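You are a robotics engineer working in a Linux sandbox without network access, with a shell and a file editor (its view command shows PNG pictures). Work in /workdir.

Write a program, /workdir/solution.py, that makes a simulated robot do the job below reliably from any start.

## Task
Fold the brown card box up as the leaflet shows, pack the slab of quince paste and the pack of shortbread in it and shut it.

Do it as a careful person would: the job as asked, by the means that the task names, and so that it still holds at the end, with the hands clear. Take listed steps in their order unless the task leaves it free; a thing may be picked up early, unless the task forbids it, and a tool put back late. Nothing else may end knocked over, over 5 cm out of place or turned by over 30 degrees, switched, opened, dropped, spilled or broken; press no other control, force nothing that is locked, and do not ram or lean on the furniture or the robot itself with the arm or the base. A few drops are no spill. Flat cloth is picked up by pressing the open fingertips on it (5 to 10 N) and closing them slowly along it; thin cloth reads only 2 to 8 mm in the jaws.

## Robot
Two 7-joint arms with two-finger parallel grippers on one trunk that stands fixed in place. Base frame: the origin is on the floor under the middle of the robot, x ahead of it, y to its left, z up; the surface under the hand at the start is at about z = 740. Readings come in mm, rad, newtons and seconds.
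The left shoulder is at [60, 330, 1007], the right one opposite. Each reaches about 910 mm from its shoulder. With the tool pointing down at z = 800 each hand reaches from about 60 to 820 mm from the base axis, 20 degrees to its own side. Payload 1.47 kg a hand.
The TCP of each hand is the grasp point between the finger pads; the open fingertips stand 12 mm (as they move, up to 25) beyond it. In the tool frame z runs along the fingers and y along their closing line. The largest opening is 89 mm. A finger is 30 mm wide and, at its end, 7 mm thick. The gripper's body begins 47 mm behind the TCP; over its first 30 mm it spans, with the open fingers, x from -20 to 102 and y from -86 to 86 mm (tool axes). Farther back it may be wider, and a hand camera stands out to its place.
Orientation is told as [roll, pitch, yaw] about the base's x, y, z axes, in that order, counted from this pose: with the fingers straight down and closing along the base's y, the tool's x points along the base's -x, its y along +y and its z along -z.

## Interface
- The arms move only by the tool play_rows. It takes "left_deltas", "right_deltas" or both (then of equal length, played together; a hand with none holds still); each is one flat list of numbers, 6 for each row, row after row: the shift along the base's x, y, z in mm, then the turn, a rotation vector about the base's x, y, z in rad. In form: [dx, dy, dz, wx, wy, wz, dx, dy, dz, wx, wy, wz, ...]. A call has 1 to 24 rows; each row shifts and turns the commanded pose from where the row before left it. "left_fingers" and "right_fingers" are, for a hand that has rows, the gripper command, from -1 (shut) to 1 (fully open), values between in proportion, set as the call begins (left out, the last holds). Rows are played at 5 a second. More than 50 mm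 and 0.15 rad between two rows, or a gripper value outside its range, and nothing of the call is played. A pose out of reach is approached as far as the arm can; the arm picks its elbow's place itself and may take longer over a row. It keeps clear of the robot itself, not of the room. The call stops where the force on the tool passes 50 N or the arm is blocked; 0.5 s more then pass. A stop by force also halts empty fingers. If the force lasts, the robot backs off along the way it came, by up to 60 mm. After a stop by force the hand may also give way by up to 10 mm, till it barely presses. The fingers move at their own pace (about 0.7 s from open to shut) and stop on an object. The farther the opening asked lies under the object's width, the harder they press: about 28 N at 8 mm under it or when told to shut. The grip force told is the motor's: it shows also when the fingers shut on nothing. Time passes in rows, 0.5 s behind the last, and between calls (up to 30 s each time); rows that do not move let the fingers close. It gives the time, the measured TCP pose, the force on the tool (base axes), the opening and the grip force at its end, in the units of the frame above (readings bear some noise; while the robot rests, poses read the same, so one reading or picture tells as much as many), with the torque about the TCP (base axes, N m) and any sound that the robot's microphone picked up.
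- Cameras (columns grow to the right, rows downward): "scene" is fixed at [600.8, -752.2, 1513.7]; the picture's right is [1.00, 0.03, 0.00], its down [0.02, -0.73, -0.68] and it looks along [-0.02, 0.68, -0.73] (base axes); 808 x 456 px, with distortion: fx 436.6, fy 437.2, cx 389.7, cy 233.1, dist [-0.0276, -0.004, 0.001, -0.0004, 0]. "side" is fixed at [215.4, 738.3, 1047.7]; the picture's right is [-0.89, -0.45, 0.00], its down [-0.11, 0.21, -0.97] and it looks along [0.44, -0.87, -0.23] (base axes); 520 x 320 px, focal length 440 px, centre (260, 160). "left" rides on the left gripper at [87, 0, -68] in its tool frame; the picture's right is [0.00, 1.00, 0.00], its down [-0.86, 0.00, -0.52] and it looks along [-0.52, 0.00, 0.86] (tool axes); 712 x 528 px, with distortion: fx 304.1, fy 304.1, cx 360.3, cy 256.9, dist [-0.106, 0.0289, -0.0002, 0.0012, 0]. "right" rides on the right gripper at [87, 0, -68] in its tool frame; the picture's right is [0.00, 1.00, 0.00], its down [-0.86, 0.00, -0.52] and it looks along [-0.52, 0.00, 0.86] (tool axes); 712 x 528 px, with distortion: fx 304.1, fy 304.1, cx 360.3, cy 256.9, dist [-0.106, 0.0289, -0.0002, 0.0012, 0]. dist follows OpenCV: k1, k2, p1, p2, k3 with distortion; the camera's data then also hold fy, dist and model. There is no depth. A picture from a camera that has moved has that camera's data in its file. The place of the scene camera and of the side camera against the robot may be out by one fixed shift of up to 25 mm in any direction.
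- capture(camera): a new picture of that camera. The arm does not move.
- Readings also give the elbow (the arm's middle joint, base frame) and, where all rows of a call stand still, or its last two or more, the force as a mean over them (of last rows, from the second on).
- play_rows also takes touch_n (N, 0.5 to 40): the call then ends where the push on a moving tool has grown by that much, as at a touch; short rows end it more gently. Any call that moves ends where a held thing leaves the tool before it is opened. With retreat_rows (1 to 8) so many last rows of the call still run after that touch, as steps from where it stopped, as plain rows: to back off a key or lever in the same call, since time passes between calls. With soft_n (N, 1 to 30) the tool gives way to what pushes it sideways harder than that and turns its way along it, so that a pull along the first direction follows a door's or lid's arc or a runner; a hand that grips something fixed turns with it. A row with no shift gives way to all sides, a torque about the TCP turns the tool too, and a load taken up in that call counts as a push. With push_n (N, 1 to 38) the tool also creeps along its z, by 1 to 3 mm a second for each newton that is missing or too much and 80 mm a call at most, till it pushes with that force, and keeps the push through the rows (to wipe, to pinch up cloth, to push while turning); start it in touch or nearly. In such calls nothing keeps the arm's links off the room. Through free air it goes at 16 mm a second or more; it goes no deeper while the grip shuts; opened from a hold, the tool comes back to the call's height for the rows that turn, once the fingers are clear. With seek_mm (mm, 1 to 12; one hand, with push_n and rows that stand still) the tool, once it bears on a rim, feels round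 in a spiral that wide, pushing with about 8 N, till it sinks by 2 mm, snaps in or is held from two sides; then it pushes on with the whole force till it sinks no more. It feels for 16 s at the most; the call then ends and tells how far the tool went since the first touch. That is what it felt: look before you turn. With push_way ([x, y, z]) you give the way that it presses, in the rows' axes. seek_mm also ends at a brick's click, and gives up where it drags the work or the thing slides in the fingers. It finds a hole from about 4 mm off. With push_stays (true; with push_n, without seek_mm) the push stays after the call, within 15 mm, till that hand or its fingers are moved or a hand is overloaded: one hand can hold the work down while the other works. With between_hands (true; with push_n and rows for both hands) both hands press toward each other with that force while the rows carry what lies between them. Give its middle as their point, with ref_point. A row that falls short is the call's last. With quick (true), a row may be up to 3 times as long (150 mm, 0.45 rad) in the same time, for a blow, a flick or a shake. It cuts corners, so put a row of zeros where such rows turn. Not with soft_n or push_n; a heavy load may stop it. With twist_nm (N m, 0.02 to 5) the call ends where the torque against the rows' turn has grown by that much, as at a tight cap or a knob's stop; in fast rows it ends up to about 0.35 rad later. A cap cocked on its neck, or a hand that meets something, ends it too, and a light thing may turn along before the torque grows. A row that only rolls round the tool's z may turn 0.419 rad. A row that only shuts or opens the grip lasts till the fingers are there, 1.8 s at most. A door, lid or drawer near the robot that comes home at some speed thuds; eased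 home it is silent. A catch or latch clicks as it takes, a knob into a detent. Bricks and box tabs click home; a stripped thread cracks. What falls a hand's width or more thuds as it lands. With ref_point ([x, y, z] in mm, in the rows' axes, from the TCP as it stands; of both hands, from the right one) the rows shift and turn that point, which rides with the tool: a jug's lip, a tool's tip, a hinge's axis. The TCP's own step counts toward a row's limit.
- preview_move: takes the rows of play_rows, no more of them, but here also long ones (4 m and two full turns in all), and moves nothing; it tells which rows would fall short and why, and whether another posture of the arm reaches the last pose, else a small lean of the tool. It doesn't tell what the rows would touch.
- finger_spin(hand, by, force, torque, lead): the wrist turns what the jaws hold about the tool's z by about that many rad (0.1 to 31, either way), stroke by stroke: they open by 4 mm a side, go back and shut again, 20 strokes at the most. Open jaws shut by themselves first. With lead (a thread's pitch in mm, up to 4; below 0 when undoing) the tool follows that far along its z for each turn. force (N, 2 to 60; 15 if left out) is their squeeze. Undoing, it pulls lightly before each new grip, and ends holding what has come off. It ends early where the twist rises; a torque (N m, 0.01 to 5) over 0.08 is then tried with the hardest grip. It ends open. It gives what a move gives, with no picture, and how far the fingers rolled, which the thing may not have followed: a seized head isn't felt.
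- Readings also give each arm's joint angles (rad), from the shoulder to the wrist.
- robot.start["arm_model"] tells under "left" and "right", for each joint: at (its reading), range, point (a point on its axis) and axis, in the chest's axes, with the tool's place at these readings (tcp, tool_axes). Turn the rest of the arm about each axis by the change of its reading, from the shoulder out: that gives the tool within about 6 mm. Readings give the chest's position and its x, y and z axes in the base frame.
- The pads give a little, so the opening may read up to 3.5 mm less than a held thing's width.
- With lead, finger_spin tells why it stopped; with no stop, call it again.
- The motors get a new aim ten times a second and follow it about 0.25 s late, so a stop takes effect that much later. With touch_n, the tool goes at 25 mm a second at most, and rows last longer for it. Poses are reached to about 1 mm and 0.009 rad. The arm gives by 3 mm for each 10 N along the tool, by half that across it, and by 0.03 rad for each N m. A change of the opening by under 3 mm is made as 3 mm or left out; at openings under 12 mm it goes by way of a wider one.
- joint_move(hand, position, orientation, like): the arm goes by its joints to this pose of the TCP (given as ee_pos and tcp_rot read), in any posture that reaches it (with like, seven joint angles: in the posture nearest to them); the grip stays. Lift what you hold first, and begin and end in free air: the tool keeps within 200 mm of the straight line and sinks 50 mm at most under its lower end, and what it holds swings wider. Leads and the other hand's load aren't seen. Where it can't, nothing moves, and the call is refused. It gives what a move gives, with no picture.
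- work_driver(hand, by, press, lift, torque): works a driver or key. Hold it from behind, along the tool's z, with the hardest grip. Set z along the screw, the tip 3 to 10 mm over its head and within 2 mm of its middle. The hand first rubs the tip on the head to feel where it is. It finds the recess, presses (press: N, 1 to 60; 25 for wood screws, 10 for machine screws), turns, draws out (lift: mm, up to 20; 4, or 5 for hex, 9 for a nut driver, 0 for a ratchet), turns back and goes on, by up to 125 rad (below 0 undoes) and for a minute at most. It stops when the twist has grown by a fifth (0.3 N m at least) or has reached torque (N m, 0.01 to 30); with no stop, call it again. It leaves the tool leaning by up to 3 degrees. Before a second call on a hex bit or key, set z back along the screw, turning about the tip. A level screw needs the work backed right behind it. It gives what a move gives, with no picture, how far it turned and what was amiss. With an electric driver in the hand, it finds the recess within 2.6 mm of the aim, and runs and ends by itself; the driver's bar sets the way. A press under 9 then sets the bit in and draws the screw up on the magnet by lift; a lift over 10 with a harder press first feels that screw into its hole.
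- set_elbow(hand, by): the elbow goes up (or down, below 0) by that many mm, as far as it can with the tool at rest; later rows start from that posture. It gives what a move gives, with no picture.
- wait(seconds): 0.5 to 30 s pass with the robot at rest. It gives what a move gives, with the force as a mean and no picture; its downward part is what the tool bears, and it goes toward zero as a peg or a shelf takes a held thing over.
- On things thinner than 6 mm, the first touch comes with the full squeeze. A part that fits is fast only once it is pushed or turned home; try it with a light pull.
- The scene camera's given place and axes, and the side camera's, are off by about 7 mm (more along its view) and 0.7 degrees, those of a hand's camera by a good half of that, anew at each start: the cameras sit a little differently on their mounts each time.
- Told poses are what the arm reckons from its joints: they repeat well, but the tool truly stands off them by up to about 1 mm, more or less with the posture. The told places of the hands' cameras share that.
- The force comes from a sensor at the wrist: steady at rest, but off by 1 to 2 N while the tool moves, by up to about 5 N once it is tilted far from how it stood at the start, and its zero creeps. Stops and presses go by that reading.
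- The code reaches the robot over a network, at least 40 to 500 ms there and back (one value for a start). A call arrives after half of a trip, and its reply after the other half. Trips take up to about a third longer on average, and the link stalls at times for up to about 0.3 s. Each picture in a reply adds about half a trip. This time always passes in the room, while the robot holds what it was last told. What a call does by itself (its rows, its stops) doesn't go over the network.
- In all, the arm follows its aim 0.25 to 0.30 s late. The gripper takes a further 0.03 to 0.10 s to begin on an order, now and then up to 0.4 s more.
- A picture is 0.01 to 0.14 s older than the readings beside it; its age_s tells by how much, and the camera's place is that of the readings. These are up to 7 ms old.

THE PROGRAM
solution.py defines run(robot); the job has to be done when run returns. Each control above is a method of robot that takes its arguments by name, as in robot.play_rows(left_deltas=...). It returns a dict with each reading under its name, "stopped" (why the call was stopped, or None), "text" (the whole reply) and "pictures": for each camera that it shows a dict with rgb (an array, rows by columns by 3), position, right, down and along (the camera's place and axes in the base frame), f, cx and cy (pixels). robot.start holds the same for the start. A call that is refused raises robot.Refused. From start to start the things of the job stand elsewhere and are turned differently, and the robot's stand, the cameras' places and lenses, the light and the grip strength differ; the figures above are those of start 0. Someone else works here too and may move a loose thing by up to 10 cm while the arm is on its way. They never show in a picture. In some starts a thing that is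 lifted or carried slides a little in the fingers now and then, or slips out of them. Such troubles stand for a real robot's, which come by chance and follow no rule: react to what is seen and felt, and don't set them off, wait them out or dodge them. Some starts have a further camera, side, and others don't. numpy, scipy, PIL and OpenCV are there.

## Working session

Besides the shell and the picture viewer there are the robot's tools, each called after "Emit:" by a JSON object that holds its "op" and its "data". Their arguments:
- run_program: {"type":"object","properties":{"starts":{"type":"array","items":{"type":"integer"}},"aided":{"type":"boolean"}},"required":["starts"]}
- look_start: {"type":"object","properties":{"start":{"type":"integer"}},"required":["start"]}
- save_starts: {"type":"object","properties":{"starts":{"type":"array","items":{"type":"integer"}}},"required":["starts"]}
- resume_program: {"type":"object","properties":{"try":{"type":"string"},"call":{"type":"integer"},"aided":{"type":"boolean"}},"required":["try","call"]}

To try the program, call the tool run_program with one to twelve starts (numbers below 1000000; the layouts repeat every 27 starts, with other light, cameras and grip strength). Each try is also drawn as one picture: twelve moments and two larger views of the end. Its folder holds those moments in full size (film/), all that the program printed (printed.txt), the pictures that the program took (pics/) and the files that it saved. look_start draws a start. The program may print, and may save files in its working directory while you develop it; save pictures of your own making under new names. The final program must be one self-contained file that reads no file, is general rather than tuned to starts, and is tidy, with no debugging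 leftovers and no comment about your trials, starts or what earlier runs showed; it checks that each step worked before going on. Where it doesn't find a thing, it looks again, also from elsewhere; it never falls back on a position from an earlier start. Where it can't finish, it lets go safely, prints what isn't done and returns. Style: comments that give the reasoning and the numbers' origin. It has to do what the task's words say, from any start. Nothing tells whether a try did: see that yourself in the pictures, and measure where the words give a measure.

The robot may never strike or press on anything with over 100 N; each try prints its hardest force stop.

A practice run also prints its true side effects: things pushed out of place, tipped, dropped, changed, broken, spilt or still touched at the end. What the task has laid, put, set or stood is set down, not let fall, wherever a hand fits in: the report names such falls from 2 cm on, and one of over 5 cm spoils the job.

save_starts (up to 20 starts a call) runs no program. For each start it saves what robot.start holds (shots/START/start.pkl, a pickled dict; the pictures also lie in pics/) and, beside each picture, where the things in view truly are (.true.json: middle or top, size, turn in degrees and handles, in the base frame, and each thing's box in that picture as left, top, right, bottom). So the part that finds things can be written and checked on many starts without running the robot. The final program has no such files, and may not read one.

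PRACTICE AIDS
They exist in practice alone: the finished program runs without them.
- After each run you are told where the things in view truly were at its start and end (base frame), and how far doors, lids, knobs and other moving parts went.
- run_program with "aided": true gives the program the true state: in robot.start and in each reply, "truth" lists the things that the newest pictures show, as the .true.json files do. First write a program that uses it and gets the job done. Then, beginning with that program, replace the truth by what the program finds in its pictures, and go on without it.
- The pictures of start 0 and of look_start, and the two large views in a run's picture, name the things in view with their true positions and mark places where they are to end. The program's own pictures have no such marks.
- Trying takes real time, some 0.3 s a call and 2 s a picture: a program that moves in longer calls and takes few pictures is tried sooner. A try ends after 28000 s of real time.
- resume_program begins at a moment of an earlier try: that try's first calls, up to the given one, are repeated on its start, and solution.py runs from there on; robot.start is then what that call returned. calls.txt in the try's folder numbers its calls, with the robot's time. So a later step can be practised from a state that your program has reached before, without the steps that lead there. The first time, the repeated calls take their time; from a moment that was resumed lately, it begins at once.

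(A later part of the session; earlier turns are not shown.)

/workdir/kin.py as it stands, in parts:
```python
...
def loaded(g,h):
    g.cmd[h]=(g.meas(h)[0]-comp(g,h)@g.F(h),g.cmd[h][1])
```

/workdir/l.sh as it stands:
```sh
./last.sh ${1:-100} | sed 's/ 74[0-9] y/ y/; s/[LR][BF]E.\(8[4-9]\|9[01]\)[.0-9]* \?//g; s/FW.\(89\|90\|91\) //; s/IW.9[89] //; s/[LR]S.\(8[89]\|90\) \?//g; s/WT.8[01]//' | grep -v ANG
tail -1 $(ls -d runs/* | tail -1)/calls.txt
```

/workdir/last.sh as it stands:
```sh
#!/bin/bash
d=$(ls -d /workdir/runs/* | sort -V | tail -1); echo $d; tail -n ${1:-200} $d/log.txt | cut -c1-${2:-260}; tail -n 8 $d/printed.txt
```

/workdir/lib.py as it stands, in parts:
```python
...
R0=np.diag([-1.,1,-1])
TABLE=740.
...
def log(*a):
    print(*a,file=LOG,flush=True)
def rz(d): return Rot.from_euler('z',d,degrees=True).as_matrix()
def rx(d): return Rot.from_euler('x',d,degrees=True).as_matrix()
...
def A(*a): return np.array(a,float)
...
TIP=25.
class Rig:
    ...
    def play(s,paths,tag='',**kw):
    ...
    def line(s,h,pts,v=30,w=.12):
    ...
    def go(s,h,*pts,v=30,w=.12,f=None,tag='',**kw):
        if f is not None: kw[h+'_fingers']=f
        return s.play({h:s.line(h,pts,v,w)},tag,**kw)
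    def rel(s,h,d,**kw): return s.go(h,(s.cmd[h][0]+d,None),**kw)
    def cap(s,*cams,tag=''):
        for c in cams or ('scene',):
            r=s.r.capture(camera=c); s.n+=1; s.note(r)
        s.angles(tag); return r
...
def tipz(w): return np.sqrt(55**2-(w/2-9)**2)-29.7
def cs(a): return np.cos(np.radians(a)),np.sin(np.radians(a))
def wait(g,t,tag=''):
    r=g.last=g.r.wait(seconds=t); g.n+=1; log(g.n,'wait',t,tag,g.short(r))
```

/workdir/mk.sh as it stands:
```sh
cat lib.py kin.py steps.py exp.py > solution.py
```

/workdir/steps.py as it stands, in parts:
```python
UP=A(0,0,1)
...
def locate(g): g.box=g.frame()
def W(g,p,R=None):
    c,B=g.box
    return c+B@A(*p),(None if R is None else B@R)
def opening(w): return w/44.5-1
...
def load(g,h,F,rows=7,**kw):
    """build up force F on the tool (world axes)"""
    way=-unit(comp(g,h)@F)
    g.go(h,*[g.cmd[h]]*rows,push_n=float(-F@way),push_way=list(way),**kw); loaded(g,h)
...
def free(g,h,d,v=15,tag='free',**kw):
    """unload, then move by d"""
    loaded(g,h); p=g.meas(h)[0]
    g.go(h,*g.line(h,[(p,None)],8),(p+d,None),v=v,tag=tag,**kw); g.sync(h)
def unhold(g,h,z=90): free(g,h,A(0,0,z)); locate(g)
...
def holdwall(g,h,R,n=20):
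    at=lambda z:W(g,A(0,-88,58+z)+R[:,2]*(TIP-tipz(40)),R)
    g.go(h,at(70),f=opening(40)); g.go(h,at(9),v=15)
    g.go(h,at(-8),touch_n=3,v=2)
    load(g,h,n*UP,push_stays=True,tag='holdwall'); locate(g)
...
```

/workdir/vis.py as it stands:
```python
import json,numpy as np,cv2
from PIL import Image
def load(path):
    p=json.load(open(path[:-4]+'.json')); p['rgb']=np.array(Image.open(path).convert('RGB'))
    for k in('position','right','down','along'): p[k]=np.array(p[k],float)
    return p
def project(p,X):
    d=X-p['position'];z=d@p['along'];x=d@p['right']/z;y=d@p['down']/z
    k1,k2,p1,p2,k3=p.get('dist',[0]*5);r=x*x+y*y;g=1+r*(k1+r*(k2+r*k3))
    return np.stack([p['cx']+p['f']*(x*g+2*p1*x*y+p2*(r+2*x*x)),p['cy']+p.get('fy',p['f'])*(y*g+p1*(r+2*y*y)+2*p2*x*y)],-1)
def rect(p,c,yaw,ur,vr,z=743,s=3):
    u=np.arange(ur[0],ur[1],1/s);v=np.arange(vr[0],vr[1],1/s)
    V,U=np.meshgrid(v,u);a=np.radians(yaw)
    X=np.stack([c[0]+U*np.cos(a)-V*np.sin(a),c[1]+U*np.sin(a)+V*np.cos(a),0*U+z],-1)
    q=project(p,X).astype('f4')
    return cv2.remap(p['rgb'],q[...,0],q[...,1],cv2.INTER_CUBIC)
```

```bash
cd /workdir && sh l.sh 150 | grep -v "table\|edge\|push\|brace\| set \|free" | tail -60
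```

```text
6 | 557 -124 y1 t0 
9  r(0 165 8) F(-1 -1 1) w40 TOUCH | 557 -123 y1 t0 
10 hold r(-1 165 7) F(-3 -1 36) w43  
18 lift l(68 257 21) F(13 4 6) w89 rF(-8 -1 38)  | 560 -123 y3 t0 RLW=43 
22 | 560 -123 y3 t0 RLW=18 
24 fold l(68 255 39) F(4 -1 -2) w36 rF(-3 -1 36)  | 560 -123 y3 t0 RLW=86 
25 over l(36 255 20) F(2 0 3) w36 rF(-3 -1 36)  | 560 -123 y3 t0 RLW=146 
26 settle l(35 255 17) F(1 -0 4) w36 rF(-3 -1 36)  | 560 -123 y3 t0 RLW=152 
27 wait 12  | 560 -123 y3 t0 RLW=153 
28 done l(85 255 100) F(-0 -0 -0) w36 rF(-3 -1 36)  | 560 -123 y3 t0 RLW=92 
36 lift l(-67 256 22) F(-14 6 7) w89 rF(7 -0 35)  | 558 -124 y2 t0 LLW=44 RLW=92 
41 fold l(-69 255 36) F(-5 -1 -3) w36 rF(2 -0 37)  | 558 -124 y2 t0 LLW=84 RLW=92 
42 over l(-36 255 18) F(-3 1 3) w35 rF(2 -0 38)  | 558 -124 y2 t0 LLW=150 RLW=92 
43 settle l(-35 255 17) F(-4 1 3) w35 rF(2 0 37)  | 558 -124 y2 t0 LLW=152 RLW=92 
44 wait 12  | 558 -124 y2 t0 LLW=153 RLW=92 
45 done l(-85 255 100) F(0 0 -0) w35 rF(2 -0 37)  | 558 -124 y2 t0 LLW=91 RLW=92 
52 lift l(1 289 25) F(-3 12 10) w89 rF(2 -6 36)  | 558 -124 y2 t0 LLW=91 LF=51 RLW=92 
57 fold l(-0 290 42) F(1 4 -1) w35 rF(1 -2 36)  | 558 -124 y2 t0 LLW=91 LF=87 RLW=92 
58 over l(-0 277 38) F(-1 3 1) w35 rF(1 -2 36)  | 558 -124 y2 t0 LLW=91 LF=107 RLW=92 
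59 settle l(-0 276 37) F(-1 2 2) w35 rF(1 -2 36)  | 558 -124 y2 t0 LLW=91 LF=108 RLW=92 
60 wait 12  
61 done l(1 308 101) F(-0 0 -0) w35 rF(1 -2 36)  | 558 -124 y2 t0 LLW=91 LF=63 RLW=92 
65 | 557 -124 y2 t0 LLW=91 LF=63 RLW=92 
69 | 557 -124 y2 t0 LLW=91 LF=63 RLW=92 
70  r(1 -88 56) F(-1 -1 1) w40 TOUCH 
71 holdwall r(0 -87 56) F(-2 -1 22) w42  
72 | 557 -124 y2 t0 LLW=91 LF=63 RLW=92 
73 near l(1 268 -4) F(0 1 -0) w89 rF(-2 -1 21)  | 557 -124 y2 t0 LLW=91 LF=77 RLW=92 
77 lift l(-0 223 116) F(-0 2 -0) w89 rF(-2 -3 21)  | 557 -124 y2 t2 BW=21 LLW=91 L=15 LF=66 RLW=91 
78 up l(1 176 155) F(-0 1 -1) w89 rF(-2 -3 21)  | 557 -124 y2 t1 BW=20 LLW=91 L=36 LF=63 RLW=91 
79 up l(1 9 188) F(-1 6 4) w89 rF(-1 -4 20)  | 558 -124 y2 t3 BW?20 LBE=114 LLW=92 L=76 LF=63 RLW=92 
80 back l(-1 245 204) F(0 1 -0) w89 rF(-1 -2 19)  | 558 -124 y2 t0 BW?20 LLW=91 L=33 LF=64 RLW=92 
85 | 557 -124 y2 t0 BW=11 LLW=91 L=33 LF=64 RLW=92 
87 at r(124 -374 2) F(0 0 0) w75  
88 grip r(124 -374 2) F(0 -1 1) w52  
17.2
89 carry r(123 -371 80) F(-0 -0 0) w46 STOP row 5 (right hand): the held thing left the tool; the commanded pose  
90 carry+ r(-1 -17 71) F(-0 -0 -0) w46  | 557 -124 y2 t0 BW=11 LLW?91 L=33 LF=64 RLW?92 
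91 in r(0 -18 8) F(-0 -0 -0) w46  
92 shift r(1 -20 8) F(-0 0 -1) w46  
93 down r(-0 -20 1) F(-0 0 0) w46 TOUCH | 558 -124 y2 t0 BW=11 LLW?91 L=33 LF=64 RLW?92 
94 open r(-0 -20 1) F(0 0 -0) w58  
95 out r(-0 -20 82) F(-0 0 -0) w58  
{'name': 'slab of quince paste', 'centre': [694.0, -492.0, 748.0], 'size': [125.0, 52.0, 17.0], 'yaw': 52.0, 'tilt': 0, 'foot_top_z': [740.0, 757.0]}
97 | 558 -124 y2 t0 BW=11 LLW=91 L=33 LF=64 RLW=92 
98 | 558 -124 y2 t0 BW=11 LLW=91 L=33 LF=64 RLW=92 
99 at l(60 452 7) F(-3 2 9) w77  
100 grip l(61 451 5) F(-0 -1 3) w48 STOP row 1 (left hand): the held thing left the tool; the commanded pose i 
101 grip+ l(60 453 3) F(-0 2 4) w48  
1.7
102 carry l(23 203 215) F(0 0 -0) w46  | 558 -124 y2 t0 BW=11 LLW=91 L=33 LF=64 RLW=92 
103 carry l(1 49 71) F(-0 0 -0) w46  | 558 -124 y2 t0 BW=11 LLW=91 L=33 LF?64 RLW?92 
104 in l(-1 47 7) F(-0 1 -0) w46  
105 shift l(0 38 7) F(0 0 -0) w46  
106 down l(-0 38 2) F(0 -0 0) w46 TOUCH 
107 open l(-0 38 2) F(0 -0 -0) w58  
108 out l(-1 38 216) F(-0 -0 -0) w58  | 558 -124 y2 t0 BW=11 LLW=91 L=33 LF=64 RLW=92 
{'name': 'pack of shortbread', 'centre': [651.0, 369.0, 748.0], 'size': [125.0, 52.0, 17.0], 'yaw': 30.0, 'tilt': 0, 'foot_top_z': [740.0, 757.0]}
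110 | 558 -124 y2 t0 BW=11 LLW=91 L=33 LF=64 RLW=92 
246 661.3 s capture
```

```bash
cd /workdir
cat >> steps.py <<'E'
def backwall(g,h,lf=63,top=70):
    def P(a,back=0,un=0,dr=0):
        k=A(0,86.6,1.5)+(218+dr)*A(0,*cs(a)); d=A(0,*cs(a+lf-un))
        R=rx(a+lf-un-90)@rz(180)@R0
        return W(g,k+d*(18+back),R)
    g.go(h,P(0,70),f=opening(36)); g.go(h,P(0),v=12,tag='at')
    g.go(h,P(0),f=-1,tag='pinch')
    for a0,a1 in((0,25),(25,45),(45,top)):
        g.go(h,*[P(a,0,a*.2,min(1,a/10)) for a in np.linspace(a0,a1,9)[1:]],tag='lift')
    wait(g,3)
    g.go(h,*[P(a,0,a*.2) for a in np.linspace(top,30,9)[1:]],tag='back')
    g.go(h,P(30,0,6),f=opening(40),tag='open')
    g.go(h,P(30,70,6),tag='out')
def pack(g,h,name,v0,v1,carry):
    for k in range(3):
        for j in range(2):
            t=g.T[name]; c=A(*t['centre']); yaw=(t['yaw']+90)%180-90
            R=rz(180+yaw)@R0; at=lambda z,w=52:(A(c[0],c[1],TABLE+z-(TIP-tipz(w))),R)
            if j==k==0: g.go(h,(g.cmd[h][0]*A(1,1,0)+UP*(TABLE+carry+40),None),at(carry+40),f=opening(75))
            g.go(h,at(90),f=opening(75)); g.cap(h); log(g.T[name])
        g.go(h,at(4),v=12,tag='at')
        g.go(h,at(4),f=opening(44),tag='grip'); log(g.last[h+'_finger_force'])
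        g.go(h,at(15),v=4,tag='lift');log(g.T[name])
        g.go(h,at(4+carry),v=15,tag='lift');log(g.T[name])
        if g.last[h+'_width']>48: break
    Q=lambda v,z:W(g,(0,v,z+4-(TIP-tipz(52))),rz(180)@R0)
    g.go(h,Q(v0,carry),Q(v0,70),v=20,tag='carry')
    g.go(h,Q(v0,6),v=10,tag='in')
    g.go(h,Q(v1,6),v=4,tag='shift')
    g.go(h,Q(v1,-2),v=1.5,touch_n=2,tag='down')
    g.go(h,g.cmd[h],f=opening(58),tag='open')
    g.go(h,Q(v1,80),Q(v1,carry),v=20,tag='out'); g.cap(h); log(g.T[name])
E
cat > exp.py <<'E'
def run(robot):
    g=Rig(robot); g.cap('scene','side'); locate(g); loaded(g,'right')
    backwall(g,'left')
    g.go('left',W(g,(0,400,260),rz(180)@R0))
    unhold(g,'right',100); g.cap('scene','side'); locate(g)
    pack(g,'right','slab of quince paste',-18,-20,80)
    g.go('right',W(g,(0,-280,150),rz(90)@R0))
    pack(g,'left','pack of shortbread',48,38,175)
    g.go('left',W(g,(0,300,260),rz(180)@R0)); g.cap('side','scene')
E
sh mk.sh
```

```text
(no output)
```

Emit:
{"op": "resume_program", "data": {"try": "036_start17", "call": 205, "aided": true}}

```text
start 17: the program ran to its end; ended at 672 s after 63 calls; force stops 0; side effects: none; picture: runs/037_start17/film.png
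truly, at the start (base frame, mm): brown card box middle [559.0, -123.0, 741.0], turned 1.0 degrees; slab of quince paste middle [694.0, -493.0, 748.0], turned 51.0 degrees; brown card box inside top [559.0, -121.0, 743.0], turned 1.0 degrees; pack of shortbread middle [600.0, 328.0, 748.0], turned 31.0 degrees; brown card box left lid wing middle [450.0, 101.0, 741.0], turned to 0.0 degrees (shut 90.0, open 0.0); brown card box lid middle [553.0, 100.0, 741.0], turned to 0.0 degrees (shut 90.0, open 0.0); brown card box left back ear middle [442.0, -14.0, 741.0], turned to 0.0 degrees (shut 90.0, open 0.0); brown card box back wall middle [556.0, -9.0, 741.0], turned to -0.0 degrees (shut 90.0, open 0.0); brown card box lid flap middle [551.0, 204.0, 741.0], turned to 0.0 degrees (shut 90.0, open 0.0); brown card box left front ear middle [448.0, -239.0, 741.0], turned to -0.0 degrees (shut 90.0, open 0.0); brown card box left side middle [445.0, -126.0, 741.0], turned to -0.0 degrees (shut 90.0, open 0.0); brown card box right lid wing middle [657.0, 106.0, 741.0], turned to 0.0 degrees (shut 90.0, open 0.0); brown card box front wall middle [562.0, -237.0, 741.0], turned to -0.0 degrees (shut 90.0, open 0.0); brown card box wall top middle [563.0, -268.0, 741.0], turned to -0.0 degrees (shut 90.0, open 0.0); brown card box right back ear middle [670.0, -8.0, 741.0], turned to 0.0 degrees (shut 90.0, open 0.0); brown card box inner wall middle [564.0, -299.0, 741.0], turned to -0.0 degrees (shut 90.0, open 0.0)
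truly, at the end (base frame, mm): brown card box middle [558.0, -124.0, 741.0], turned 2.0 degrees; slab of quince paste middle [560.0, -155.0, 751.0], turned 2.0 degrees; brown card box inside top [557.0, -122.0, 743.0], turned 2.0 degrees; pack of shortbread middle [557.0, -86.0, 751.0], turned 2.0 degrees; brown card box lid flap middle [550.0, 167.0, 850.0], turned to 57.3 degrees (shut 90.0, open 0.0); brown card box wall top middle [560.0, -207.0, 797.0], turned to 80.3 degrees (shut 90.0, open 0.0); brown card box front wall middle [560.0, -211.0, 769.0], turned to 89.6 degrees (shut 90.0, open 0.0); brown card box left lid wing middle [470.0, 81.0, 816.0], turned to 91.4 degrees (shut 90.0, open 0.0); brown card box right lid wing middle [633.0, 85.0, 816.0], turned to 91.4 degrees (shut 90.0, open 0.0); brown card box lid middle [552.0, 88.0, 795.0], turned to -0.5 degrees (shut 90.0, open 0.0); brown card box inner wall middle [560.0, -203.0, 771.0], turned to 98.8 degrees (shut 90.0, open 0.0); brown card box right front ear middle [618.0, -206.0, 770.0], turned to 89.6 degrees (shut 90.0, open 0.0); brown card box right side middle [645.0, -121.0, 769.0], turned to 88.7 degrees (shut 90.0, open 0.0); brown card box left side middle [470.0, -126.0, 769.0], turned to 88.7 degrees (shut 90.0, open 0.0); brown card box back wall middle [554.0, -12.0, 752.0], turned to 23.4 degrees (shut 90.0, open 0.0); brown card box left back ear middle [498.0, -41.0, 770.0], turned to 88.5 degrees (shut 90.0, open 0.0)
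truly, parts that move: brown card box left lid wing turns from 90 (shut) to 0 (open) degrees: 0 at the start, 0 to 152.9 on the way, 91.4 at the end; brown card box lid turns from 90 (shut) to 0 (open) degrees: 0 at the start, -0.6 to 14.6 on the way, -0.5 at the end; brown card box left back ear turns from 90 (shut) to 0 (open) degrees: 0 at the start, 0 to 88.7 on the way, 88.5 at the end; brown card box back wall turns from 90 (shut) to 0 (open) degrees: -0 at the start, -0.2 to 23.7 on the way, 23.4 at the end; brown card box lid flap turns from 90 (shut) to 0 (open) degrees: 0 at the start, 0 to 108.3 on the way, 57.3 at the end; brown card box left front ear turns from 90 (shut) to 0 (open) degrees: -0 at the start, -0 to 90.4 on the way, 89.6 at the end; brown card box left side turns from 90 (shut) to 0 (open) degrees: -0 at the start, -0 to 88.8 on the way, 88.7 at the end; brown card box right lid wing turns from 90 (shut) to 0 (open) degrees: 0 at the start, 0 to 153.1 on the way, 91.4 at the end
```

```bash
cd /workdir && sh l.sh 150 | sed "s/'size.*'yaw'/yaw/; s/, 'foot.*//; s/{'name': //; s/LLW.9[12] //; s/RLW.9[12] //"
```

```text
/workdir/runs/037_start17
3 | 557 -124 y2 t0 LF=63 
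4 at l(-0 313 17) F(-0 1 0) w35 rF(-2 -1 21)  
5 pinch l(-0 313 18) F(-0 1 -0) w3 rF(-2 -1 21)  
6 lift l(-0 287 112) F(0 2 -0) w3 rF(-2 -2 21)  | 557 -124 y2 t2 L=12 LF=56 
7 lift l(-1 238 174) F(0 2 0) w3 rF(-2 -2 21)  | 557 -124 y2 t1 L=15 LF=51 
8 lift l(-1 152 222) F(-1 1 0) w3 rF(-0 -1 19)  | 558 -124 y2 t1 L=13 LF=46 
9 wait 3  | 558 -124 y2 t0 L=11 LF=46 
10 back l(0 276 129) F(1 3 2) w3 rF(-2 -3 20)  | 558 -124 y2 t0 L=2 LF=57 
11 open l(-0 276 128) F(0 0 -1) w40 rF(-0 -2 19)  | 558 -124 y2 t0 LF=57 
12 out l(-0 280 198) F(-0 -0 -0) w40 rF(-0 -1 18)  
13 | 558 -124 y2 t0 BW=24 LF=57 
14 free r(-2 -89 58) F(-1 -1 0) w40 STOP row 3 (right hand): the held thing left the tool; the commanded pose  | 558 -124 y2 t0 BW=23 LF=57 
15 free+ r(0 -87 155) F(-1 -0 0) w40  
18 | 558 -124 y2 t0 BW=23 LF=57 
'slab of quince paste', 'centre': [694.0, -493.0, 748.0], yaw: 51.0, 'tilt': 0
'slab of quince paste', 'centre': [694.0, -493.0, 748.0], yaw: 51.0, 'tilt': 0
23 at r(122 -374 0) F(0 0 0) w75  
24 grip r(123 -373 1) F(-0 -0 -0) w52  
20.8
25 lift r(123 -373 13) F(-0 0 -2) w52  
'slab of quince paste', 'centre': [694.0, -492.0, 760.0], yaw: 51.0, 'tilt': 1
26 lift r(122 -374 81) F(0 -0 -2) w52  
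'slab of quince paste', 'centre': [694.0, -492.0, 829.0], yaw: 51.0, 'tilt': 1
27 carry r(-0 -18 72) F(-0 0 -2) w52  | 558 -124 y2 t0 BW=23 LF=57 
28 in r(0 -18 8) F(0 0 -1) w52  
29 shift r(0 -20 7) F(-0 0 -1) w52  
30 down r(0 -19 4) F(0 -0 -1) w52 TOUCH 
31 open r(0 -19 5) F(0 -0 -0) w58  
32 out r(1 -21 82) F(-0 0 -1) w58  
'slab of quince paste', 'centre': [559.0, -143.0, 751.0], yaw: 2.0, 'tilt': 0
34 | 558 -124 y2 t0 BW=23 LF=57 
35 | 558 -124 y2 t0 BW?23 LF=57 
36 | 558 -124 y2 t0 BW=23 LF=57 
'pack of shortbread', 'centre': [600.0, 328.0, 748.0], yaw: 31.0, 'tilt': 0
38 | 558 -124 y2 t0 BW=23 LF=57 
'pack of shortbread', 'centre': [600.0, 328.0, 748.0], yaw: 31.0, 'tilt': 0
40 at l(59 452 6) F(-2 2 8) w77  
41 grip l(61 449 8) F(0 -0 2) w44 STOP row 1 (left hand): the held thing left the tool; the commanded pose i 
42 grip+ l(59 452 3) F(-0 2 5) w47  
1.2
43 lift l(58 450 12) F(0 -1 2) w45  
'pack of shortbread', 'centre': [650.0, 370.0, 748.0], yaw: 26.0, 'tilt': 0
44 lift l(57 451 176) F(-0 1 -0) w44  
'pack of shortbread', 'centre': [649.0, 370.0, 748.0], yaw: 26.0, 'tilt': 0
45 | 558 -124 y2 t0 BW?23 LF=57 
'pack of shortbread', 'centre': [649.0, 370.0, 748.0], yaw: 26.0, 'tilt': 0
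47 | 558 -124 y2 t0 BW?23 LF=57 
'pack of shortbread', 'centre': [649.0, 370.0, 748.0], yaw: 26.0, 'tilt': 0
49 at l(109 491 2) F(0 -0 0) w75  
50 grip l(109 491 2) F(0 -0 -0) w52  
21.5
51 lift l(108 490 12) F(-0 0 -1) w52  
'pack of shortbread', 'centre': [649.0, 370.0, 759.0], yaw: 26.0, 'tilt': 1
52 lift l(107 491 176) F(-0 0 -1) w52  | 558 -124 y2 t0 BW?23 LF=57 
'pack of shortbread', 'centre': [649.0, 370.0, 923.0], yaw: 26.0, 'tilt': 0
53 carry l(1 48 159) F(-0 -0 -1) w52  | 558 -124 y2 t0 BW=23 LF?57 
54 carry l(0 49 72) F(0 0 -1) w52  | 558 -124 y2 t0 BW=23 LF?57 
55 in l(-1 48 7) F(-0 0 -1) w52  | 558 -124 y2 t0 BW=23 LF?57 
56 shift l(0 38 8) F(0 1 -1) w52  | 558 -124 y2 t0 BW=23 LF?57 
57 down l(0 38 5) F(-0 0 -1) w52 TOUCH | 558 -124 y2 t0 BW=23 LF?57 
58 open l(0 38 5) F(-0 0 -0) w58  
59 out l(-0 38 176) F(-0 0 -0) w58  | 558 -124 y2 t0 BW=23 LF?57 
'pack of shortbread', 'centre': [557.0, -86.0, 751.0], yaw: 2.0, 'tilt': 0
61 | 558 -124 y2 t0 BW=23 LF=57 
268 672.2 s capture
```

```bash
cd /workdir
cat >> steps.py <<'E'
def shut(g,h,o):
    def D(p,t):
        R=rx(-t)@rz(180)@R0
        return W(g,A(0,*p)+51.5*A(0,cs(t)[0],-cs(t)[1])+R[:,2]*(TIP-tipz(89)),R)
    a1=lambda a,r:D(A(86.6,1.5)+r*A(*cs(a))+1.5*A(*cs(a-90)),30)
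    lid=lambda phi,s,e=1.5:A(86.6,56.4)+s*A(*cs(180-phi))+e*A(*cs(90-phi))
    def a2(phi):
        if phi>22: return D(lid(phi,np.interp(phi,(22,45,80),(86.5,86.5,131))),30)
        t=phi+8
        return D(lid(phi,(96*cs(t)[0]-2.9)/cs(phi)[0]),t)
    def Q(p):
        R=rx(30)@rz(90)@R0
        return W(g,A(0,*p)-15*A(0,*cs(30))+R[:,2]*(TIP-tipz(40)),R)
    holdwall(g,o,rx(30)@rz(90)@R0)
    g.go(h,D((350,220),30),f=1); g.go(h,D((335,55),30),v=20)
    g.go(h,D((275,55),30),a1(35,198),a1(50,193),v=10,tag='up')
    g.go(h,a1(60,190),a1(75,188),a1(90,186),v=12,tag='up')
    g.go(h,*[a2(p) for p in range(85,54,-3)],tag='fwd')
    g.go(h,*[a2(p) for p in range(53,32,-2)],tag='fwd'); g.cap('side')
    free(g,o,g.box[1]@A(0,-45,80))
    g.go(h,*[a2(p) for p in range(32,21,-2)],tag='fwd')
    fl=lambda phi,lf,r=32:lid(phi,163.1,0)+r*A(*cs(180-phi+lf))+1.5*A(*cs(90-phi+lf))
    g.go(o,Q(fl(22,30)),v=10,tag='above')
    for a,b in((30,65),(65,85),(85,105)):
        g.go(o,*[Q(fl(22,lf)) for lf in np.linspace(a,b,6)[1:]],tag='flap')
    g.cap('side')
    for a,b in((22,17),(17,12)):
        ph=np.linspace(a,b,6)[1:]
        g.play({h:[a2(p) for p in ph],o:[Q((np.interp(p,(12,22),(-71,-70)),np.interp(p,(12,17,22),(71,72,85)))) for p in ph]},tag='enter')
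    g.go(o,Q((-85,75)),Q((-130,130)),v=6,tag='leave')
    for a,b in((12,5),(5,-1)): g.go(h,*[a2(p) for p in np.linspace(a,b,7)[1:]],tag='home')
    wait(g,5)
    g.go(h,(g.cmd[h][0]+g.box[1]@A(0,6,12),None),v=2,tag='let')
    g.rel(h,g.box[1]@A(0,40,120),tag='away')
    wait(g,20)
E
cat > exp.py <<'E'
def run(robot):
    g=Rig(robot); g.dec=0; g.cap('scene','side'); locate(g)
    shut(g,'left','right')
    g.cap('side','scene')
E
sh mk.sh
```

```text
(no output)
```

Emit:
{"op": "resume_program", "data": {"try": "037_start17", "call": 268, "aided": true}}

```text
start 17: the program ran to its end; ended at 756 s after 32 calls; force stops 1, the hardest at 50 N; side effects: none; picture: runs/038_start17/film.png
truly, at the start (base frame, mm): brown card box middle [559.0, -123.0, 741.0], turned 1.0 degrees; slab of quince paste middle [694.0, -493.0, 748.0], turned 51.0 degrees; brown card box inside top [559.0, -121.0, 743.0], turned 1.0 degrees; pack of shortbread middle [600.0, 328.0, 748.0], turned 31.0 degrees; brown card box left lid wing middle [450.0, 101.0, 741.0], turned to 0.0 degrees (shut 90.0, open 0.0); brown card box lid middle [553.0, 100.0, 741.0], turned to 0.0 degrees (shut 90.0, open 0.0); brown card box left back ear middle [442.0, -14.0, 741.0], turned to 0.0 degrees (shut 90.0, open 0.0); brown card box back wall middle [556.0, -9.0, 741.0], turned to -0.0 degrees (shut 90.0, open 0.0); brown card box lid flap middle [551.0, 204.0, 741.0], turned to 0.0 degrees (shut 90.0, open 0.0); brown card box left front ear middle [448.0, -239.0, 741.0], turned to -0.0 degrees (shut 90.0, open 0.0); brown card box left side middle [445.0, -126.0, 741.0], turned to -0.0 degrees (shut 90.0, open 0.0); brown card box right lid wing middle [657.0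, 106.0, 741.0], turned to 0.0 degrees (shut 90.0, open 0.0); brown card box front wall middle [562.0, -237.0, 741.0], turned to -0.0 degrees (shut 90.0, open 0.0); brown card box wall top middle [563.0, -268.0, 741.0], turned to -0.0 degrees (shut 90.0, open 0.0); brown card box right back ear middle [670.0, -8.0, 741.0], turned to 0.0 degrees (shut 90.0, open 0.0); brown card box inner wall middle [564.0, -299.0, 741.0], turned to -0.0 degrees (shut 90.0, open 0.0)
truly, at the end (base frame, mm): brown card box middle [562.0, -130.0, 741.0], turned 2.0 degrees; brown card box inside top [561.0, -129.0, 743.0], turned 2.0 degrees; pack of shortbread middle [648.0, 369.0, 748.0], turned 26.0 degrees; brown card box wall top middle [564.0, -214.0, 797.0], turned to 80.2 degrees (shut 90.0, open 0.0); brown card box front wall middle [564.0, -217.0, 769.0], turned to 89.6 degrees (shut 90.0, open 0.0); brown card box inner wall middle [564.0, -210.0, 771.0], turned to 98.9 degrees (shut 90.0, open 0.0); brown card box lid flap middle [564.0, -205.0, 770.0], turned to 86.4 degrees (shut 90.0, open 0.0); brown card box lid middle [561.0, -123.0, 795.0], turned to 93.5 degrees (shut 90.0, open 0.0); brown card box back wall middle [559.0, -43.0, 769.0], turned to 87.9 degrees (shut 90.0, open 0.0); brown card box left back ear middle [501.0, -49.0, 769.0], turned to 89.8 degrees (shut 90.0, open 0.0); brown card box right back ear middle [616.0, -45.0, 769.0], turned to 89.8 degrees (shut 90.0, open 0.0); brown card box left lid wing middle [480.0, -129.0, 773.0], turned to 91.1 degrees (shut 90.0, open 0.0); brown card box right lid wing middle [643.0, -123.0, 773.0], turned to 91.2 degrees (shut 90.0, open 0.0); brown card box left side middle [475.0, -133.0, 769.0], turned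 to 89.5 degrees (shut 90.0, open 0.0); brown card box right side middle [648.0, -127.0, 769.0], turned to 89.5 degrees (shut 90.0, open 0.0); leaflet middle [877.0, 60.0, 873.0], turned -75.0 degrees
truly, parts that move: brown card box left lid wing turns from 90 (shut) to 0 (open) degrees: 0 at the start, 0 to 91.4 on the way, 91.1 at the end; brown card box lid turns from 90 (shut) to 0 (open) degrees: 0 at the start, -1.4 to 93.5 on the way, 93.5 at the end; brown card box left back ear turns from 90 (shut) to 0 (open) degrees: 0 at the start, 0 to 90.7 on the way, 89.8 at the end; brown card box back wall turns from 90 (shut) to 0 (open) degrees: -0 at the start, -0.3 to 90.4 on the way, 87.9 at the end; brown card box lid flap turns from 90 (shut) to 0 (open) degrees: 0 at the start, 0 to 102.6 on the way, 86.4 at the end; brown card box left front ear turns from 90 (shut) to 0 (open) degrees: -0 at the start, -0 to -0 on the way, -0 at the end; brown card box left side turns from 90 (shut) to 0 (open) degrees: -0 at the start, -0 to 89.5 on the way, 89.5 at the end; brown card box right lid wing turns from 90 (shut) to 0 (open) degrees: 0 at the start, 0 to 91.5 on the way, 91.2 at the end
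```

```bash
cd /workdir && sh l.sh 150 | sed "s/'size.*'yaw'/yaw/; s/, 'foot.*//; s/{'name': //; s/LLW.9[12] //; s/RLW.9[12] //"; tail -1 $(ls -d runs/* | tail -1)/log.txt
```

```text
/workdir/runs/038_start17
3  r(-0 -87 128) F(-1 -1 0) w40  | 561 -129 y2 t0 BW=22 LF=57 
4  r(-0 -88 65) F(-1 -1 0) w40  
5  r(-0 -88 56) F(-1 -1 1) w40 TOUCH 
6 holdwall r(-1 -88 55) F(-1 -2 20) w41  
7  l(-1 387 183) F(0 0 -0) w89 rF(-2 -3 20)  
8  l(-0 374 18) F(-0 -0 0) w89 rF(-2 -2 20)  
9 up l(-1 251 112) F(-0 1 -1) w89 rF(-2 -3 20)  | 561 -129 y2 t0 BW=49 L=5 LF=63 
10 up l(-0 126 151) F(-0 0 -1) w89 rF(-2 -3 20)  | 561 -129 y2 t0 BW=84 L=9 LF=63 
11 fwd l(0 70 103) F(-0 1 1) w89 rF(-2 -3 20)  | 561 -129 y2 t0 BW=90 L=33 LF=63 
12 fwd l(1 53 68) F(1 1 1) w89 rF(-2 -3 20)  | 561 -129 y2 t0 BW=90 L=56 LF=63 
14 free r(-2 -91 58) F(-1 -1 -0) w40 STOP row 3 (right hand): the held thing left the tool; the commanded pose  
15 free+ r(-1 -135 135) F(-1 -1 1) w40  
16 fwd l(0 45 54) F(1 1 0) w89  | 561 -129 y2 t0 BW=90 L=67 LF=63 
17 above r(1 -108 106) F(-1 -1 0) w40  
18 flap r(1 -102 89) F(-1 -2 1) w40  | 561 -129 y2 t0 BW=90 L=68 LF=66 
19 flap r(-0 -93 82) F(-1 -2 1) w40  | 561 -129 y2 t0 BW=87 L=72 LF=80 
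20 flap lF(-0 3 0) r(-0 -83 77) F(-0 -3 0) w40  | 561 -129 y2 t0 BW=86 L=73 LF=98 
22 enter l(0 44 51) F(-1 3 2) w89 r(0 -83 64) F(-1 -3 1) w40  | 561 -129 y2 t0 BW=87 L=77 LF=102 
23 enter l(0 44 49) F(-1 4 3) w89 r(-1 -84 62) F(-1 -4 -1) w40  | 562 -129 y2 t0 BW=87 L=80 LF=103 
24 leave lF(-0 2 1) r(-0 -142 122) F(-1 -1 1) w40  | 562 -129 y2 t0 BW=87 L=81 LF=94 
25 home l(-0 43 42) F(-0 1 2) w89  | 562 -130 y2 t0 BW=87 L=88 LF=91 
26 home l(0 44 38) F(-0 1 2) w89 rF(-1 -1 1)  | 562 -130 y2 t0 BW=88 L=93 LF=87 
27 wait 5  | 562 -130 y2 t0 BW=88 L=93 LF=87 
28 let l(-0 50 49) F(0 0 -1) w89  | 562 -130 y2 t0 BW=88 L=94 LF=86 
29 away l(-1 89 169) F(0 0 -0) w89 rF(-1 -1 1)  
30 wait 20  
300 755.8 s capture
   ANG  [562.0, -130.0, 741.0] 2.0 0 {'lid flap': 86.4, 'wall top': 80.2, 'front wall': 89.6, 'left lid wing': 91.1, 'inner wall': 98.9, 'right lid wing': 91.2, 'lid': 93.5, 'left side': 89.5, 'right side': 89.5, 'back wall': 87.9, 'left back ear': 89.8, 'right back ear': 89.8}
```

```bash
cd /workdir
cat summ.py | head -30; python3 - <<'E'
import json,glob,pickle,numpy as np
for s in range(27):
    T={}
    for f in glob.glob(f'shots/{s}/pics/*.true.json'):
        for t in json.load(open(f))['things']: T[t['name'].replace('brown card box','').strip()]=t
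    st=pickle.load(open(f'shots/{s}/start.pkl','rb'))
    b=T[''];c=np.array(b['centre'])
    l=[T[k] for k in('lid','back wall','lid flap') if k in T][0]; d=np.array(l['centre'])-c; yaw=np.degrees(np.arctan2(-d[0],d[1]))
    f=lambda k:('%4d %4d %4d'%(*T[k]['centre'][:2],T[k]['yaw'])) if k in T else '   ?    ?    ?'
    oth=[(k,T[k].get('centre')) for k in T if k not in('','leaflet','slab of quince paste','pack of shortbread','inside') and 'moves' not in T[k]]
    print('%2d box %4d %4d %4d | q'%(s,c[0],c[1],yaw),f('slab of quince paste'),'| s',f('pack of shortbread'),'| leaf',f('leaflet'),'| L',np.round(st['left_ee_pos']).astype(int),'R',np.round(st['right_ee_pos']).astype(int),'side' if 'side' in st['pictures'] else '',oth or '')
print(T.get('leaflet'))
E
```

```text
import json,glob,pickle,numpy as np
for s in range(27):
    T={}
    for f in glob.glob(f'shots/{s}/pics/*.true.json'):
        for t in json.load(open(f))['things']: T[t['name']]=t
    d=pickle.load(open(f'shots/{s}/start.pkl','rb'))
    b=T['brown card box']
    print(s,'box',b['centre'],b['size'],b['yaw'],T['brown card box inside']['size'],'| Q',T.get('slab of quince paste',{}).get('centre'),T.get('slab of quince paste',{}).get('size'),T.get('slab of quince paste',{}).get('yaw'),'| S',T.get('pack of shortbread',{}).get('centre'),T.get('pack of shortbread',{}).get('size'),T.get('pack of shortbread',{}).get('yaw'), list(d['pictures']), [n for n in T if not n.startswith('brown') and n not in('slab of quince paste','pack of shortbread')])
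    print('     ',d['left_ee_pos'],d['right_ee_pos'],d['chest position'],d['pictures']['scene']['position'],d['pictures']['left']['rgb'].shape, d['pictures']['left']['f'])
 0 box  608  -78    7 | q  622 -420  -53 | s  656  320 -168 | leaf    ?    ?    ? | L [574 178 977] R [ 558 -260 1002] side 
 1 box  572  -37   -6 | q  650 -476   33 | s  545  409  -76 | leaf    ?    ?    ? | L [573 256 983] R [ 592 -262  974] side Traceback (most recent call last):
  File "<stdin>", line 8, in <module>
IndexError: list index out of range
```

```bash
cd /workdir && cat > lay.py <<'E'
import json,glob,pickle,numpy as np
def layout(s):
    T={}
    for f in glob.glob(f'shots/{s}/pics/*.true.json'):
        for t in json.load(open(f))['things']: T[t['name'].replace('brown card box','').strip()]=t
    c=np.array(T['']['centre']); V={'lid':(0,223),'back wall':(0,114),'lid flap':(0,328),'front wall':(0,-114),'inner wall':(0,-175),'left side':(-114,0),'right side':(114,0),'left front ear':(-114,-112),'right front ear':(114,-112),'left back ear':(-114,112),'right back ear':(114,112)}
    z=sum(complex(*(np.array(T[k]['centre'])-c)[:2])*complex(*V[k]).conjugate() for k in V if k in T)
    return T,c,np.degrees(np.angle(z))
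if __name__=='__main__':
  for s in range(27):
    T,c,yaw=layout(s); st=pickle.load(open(f'shots/{s}/start.pkl','rb'))
    f=lambda k:('%4d %4d %4d'%(*T[k]['centre'][:2],(T[k]['yaw']+90)%180-90)) if k in T else '   ?    ?    ?'
    print('%2d box %4d %4d %4d | q'%(s,c[0],c[1],yaw),f('slab of quince paste'),'| s',f('pack of shortbread'),'| L',*np.round(st['left_ee_pos']).astype(int),'R',*np.round(st['right_ee_pos']).astype(int),'side' if 'side' in st['pictures'] else '')
E
python3 lay.py; python3 - <<'E'
import sys; sys.path.insert(0,'/workdir')
import numpy as np,cv2
from vis import *
from PIL import Image,ImageDraw
ims=[]
for s in range(27):
    p=load(f'/workdir/shots/{s}/pics/000_scene.png')
    y=np.arange(750,-850,-4.);x=np.arange(1200,250,-4.)
    Y,X=np.meshgrid(y,x);q=project(p,np.stack([X,Y,0*X+740],-1)).astype('f4')
    im=Image.fromarray(cv2.remap(p['rgb'],q[...,0],q[...,1],cv2.INTER_LINEAR));d=ImageDraw.Draw(im);d.text((2,2),str(s),fill=(255,0,0))
    for xx in(400,600,800): d.line([(0,(1200-xx)/4),(8,(1200-xx)/4)],fill=(255,0,0))
    for yy in(-400,0,400): d.line([((750-yy)/4,229),((750-yy)/4,237)],fill=(255,0,0))
    ims.append(np.array(im))
ims+=[0*ims[0]]
Image.fromarray(np.vstack([np.hstack(ims[i:i+4]) for i in range(0,28,4)])).save('/workdir/pics/m.png')
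E
```

```text
 0 box  608  -78    7 | q  622 -420  -53 | s  656  320   12 | L 574 178 977 R 558 -260 1002 side
 1 box  572  -37   -7 | q  650 -476   33 | s  545  409  -76 | L 573 256 983 R 592 -262 974 side
 2 box  645    9    0 | q  696 -336   -7 | s  682  365    0 | L 348 608 1066 R 444 -675 1023 side
 3 box  613  -29   -6 | q  636 -435   22 | s  639  388   81 | L 441 141 986 R 434 -161 1041 side
 4 box  572 -260    3 | q  491 -586  -80 | s  462  196  -32 | L 463 15 1027 R 414 -489 1054 side
 5 box  562 -204    7 | q  723 -504  -29 | s  627  379  -13 | L 389 47 1068 R 289 -659 1081 side
 6 box  647  -84    0 | q  766 -441   -8 | s  647  301  -24 | L 475 637 1020 R 320 -634 1082 side
 7 box  602  -91  -15 | q  611 -453  -56 | s  721  307   -8 | L 455 83 983 R 315 -639 1035 side
 8 box  653  -19    9 | q  645 -413  -88 | s  622  402  -77 | L 436 156 1044 R 436 -155 1064 side
 9 box  517 -196   12 | q  549 -515  -76 | s  706  264   75 | L 460 44 974 R 460 -444 994 side
10 box  570 -191   16 | q  723 -553   89 | s  679  249   29 | L 458 65 1025 R 414 -338 1078 side
11 box  603  -88  -15 | q  638 -375  -24 | s  638  410   71 | L 447 120 1016 R 333 -624 1060 side
12 box  643   41    1 | q  827 -310  -88 | s  592  476  -51 | L 460 269 974 R 377 -575 1066 side
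13 box  605   46  -11 | q  695 -311  -83 | s  687  448   -4 | L 426 180 1004 R 375 -577 1070 side
14 box  652   77  159 | q  681 -362   16 | s  558  351  -18 | L 563 241 974 R 380 -98 1063 side
15 box  602  -15  165 | q  614 -429   36 | s  652  403  -49 | L 591 225 989 R 346 -610 1062 side
16 box  576 -244  -14 | q  689 -569  -19 | s  608  281   85 | L 458 67 1005 R 256 -679 1026 side
17 box  559 -123    1 | q  694 -493   51 | s  600  328   31 | L 453 94 994 R 410 -216 1046 side
18 box  611  -92  137 | q  564 -538  -29 | s  567  227   66 | L 588 181 978 R 294 -655 1075 side
19 box  622   55  160 | q  574 -424  -53 | s  540  364  -86 | L 368 133 1081 R 445 -126 1058 side
20 box  538 -179    9 | q  678 -569  -81 | s  694  221   22 | L 540 10 1033 R 440 -418 1082 side
21 box  631  -96    7 | q  486 -430    0 | s  687  302  -89 | L 444 134 1048 R 386 -256 1082 side
22 box  653  -36   -4 | q  614 -387  -27 | s  648  440  -63 | L 426 178 1026 R 416 -204 1071 side
23 box  508   46 -164 | q  621 -382   33 | s  504  468  -66 | L 438 260 1035 R 433 -164 1059 side
24 box  486 -178   11 | q  710 -439  -77 | s  546  297   75 | L 457 67 994 R 430 -346 1040 side
25 box  583 -139    1 | q  609 -445   22 | s  808  243   68 | L 497 604 979 R 472 -320 1045 side
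26 box  636 -243   15 | q  772 -604   26 | s  644  198  -50 | L 462 -13 1054 R 250 -683 1041 side
```

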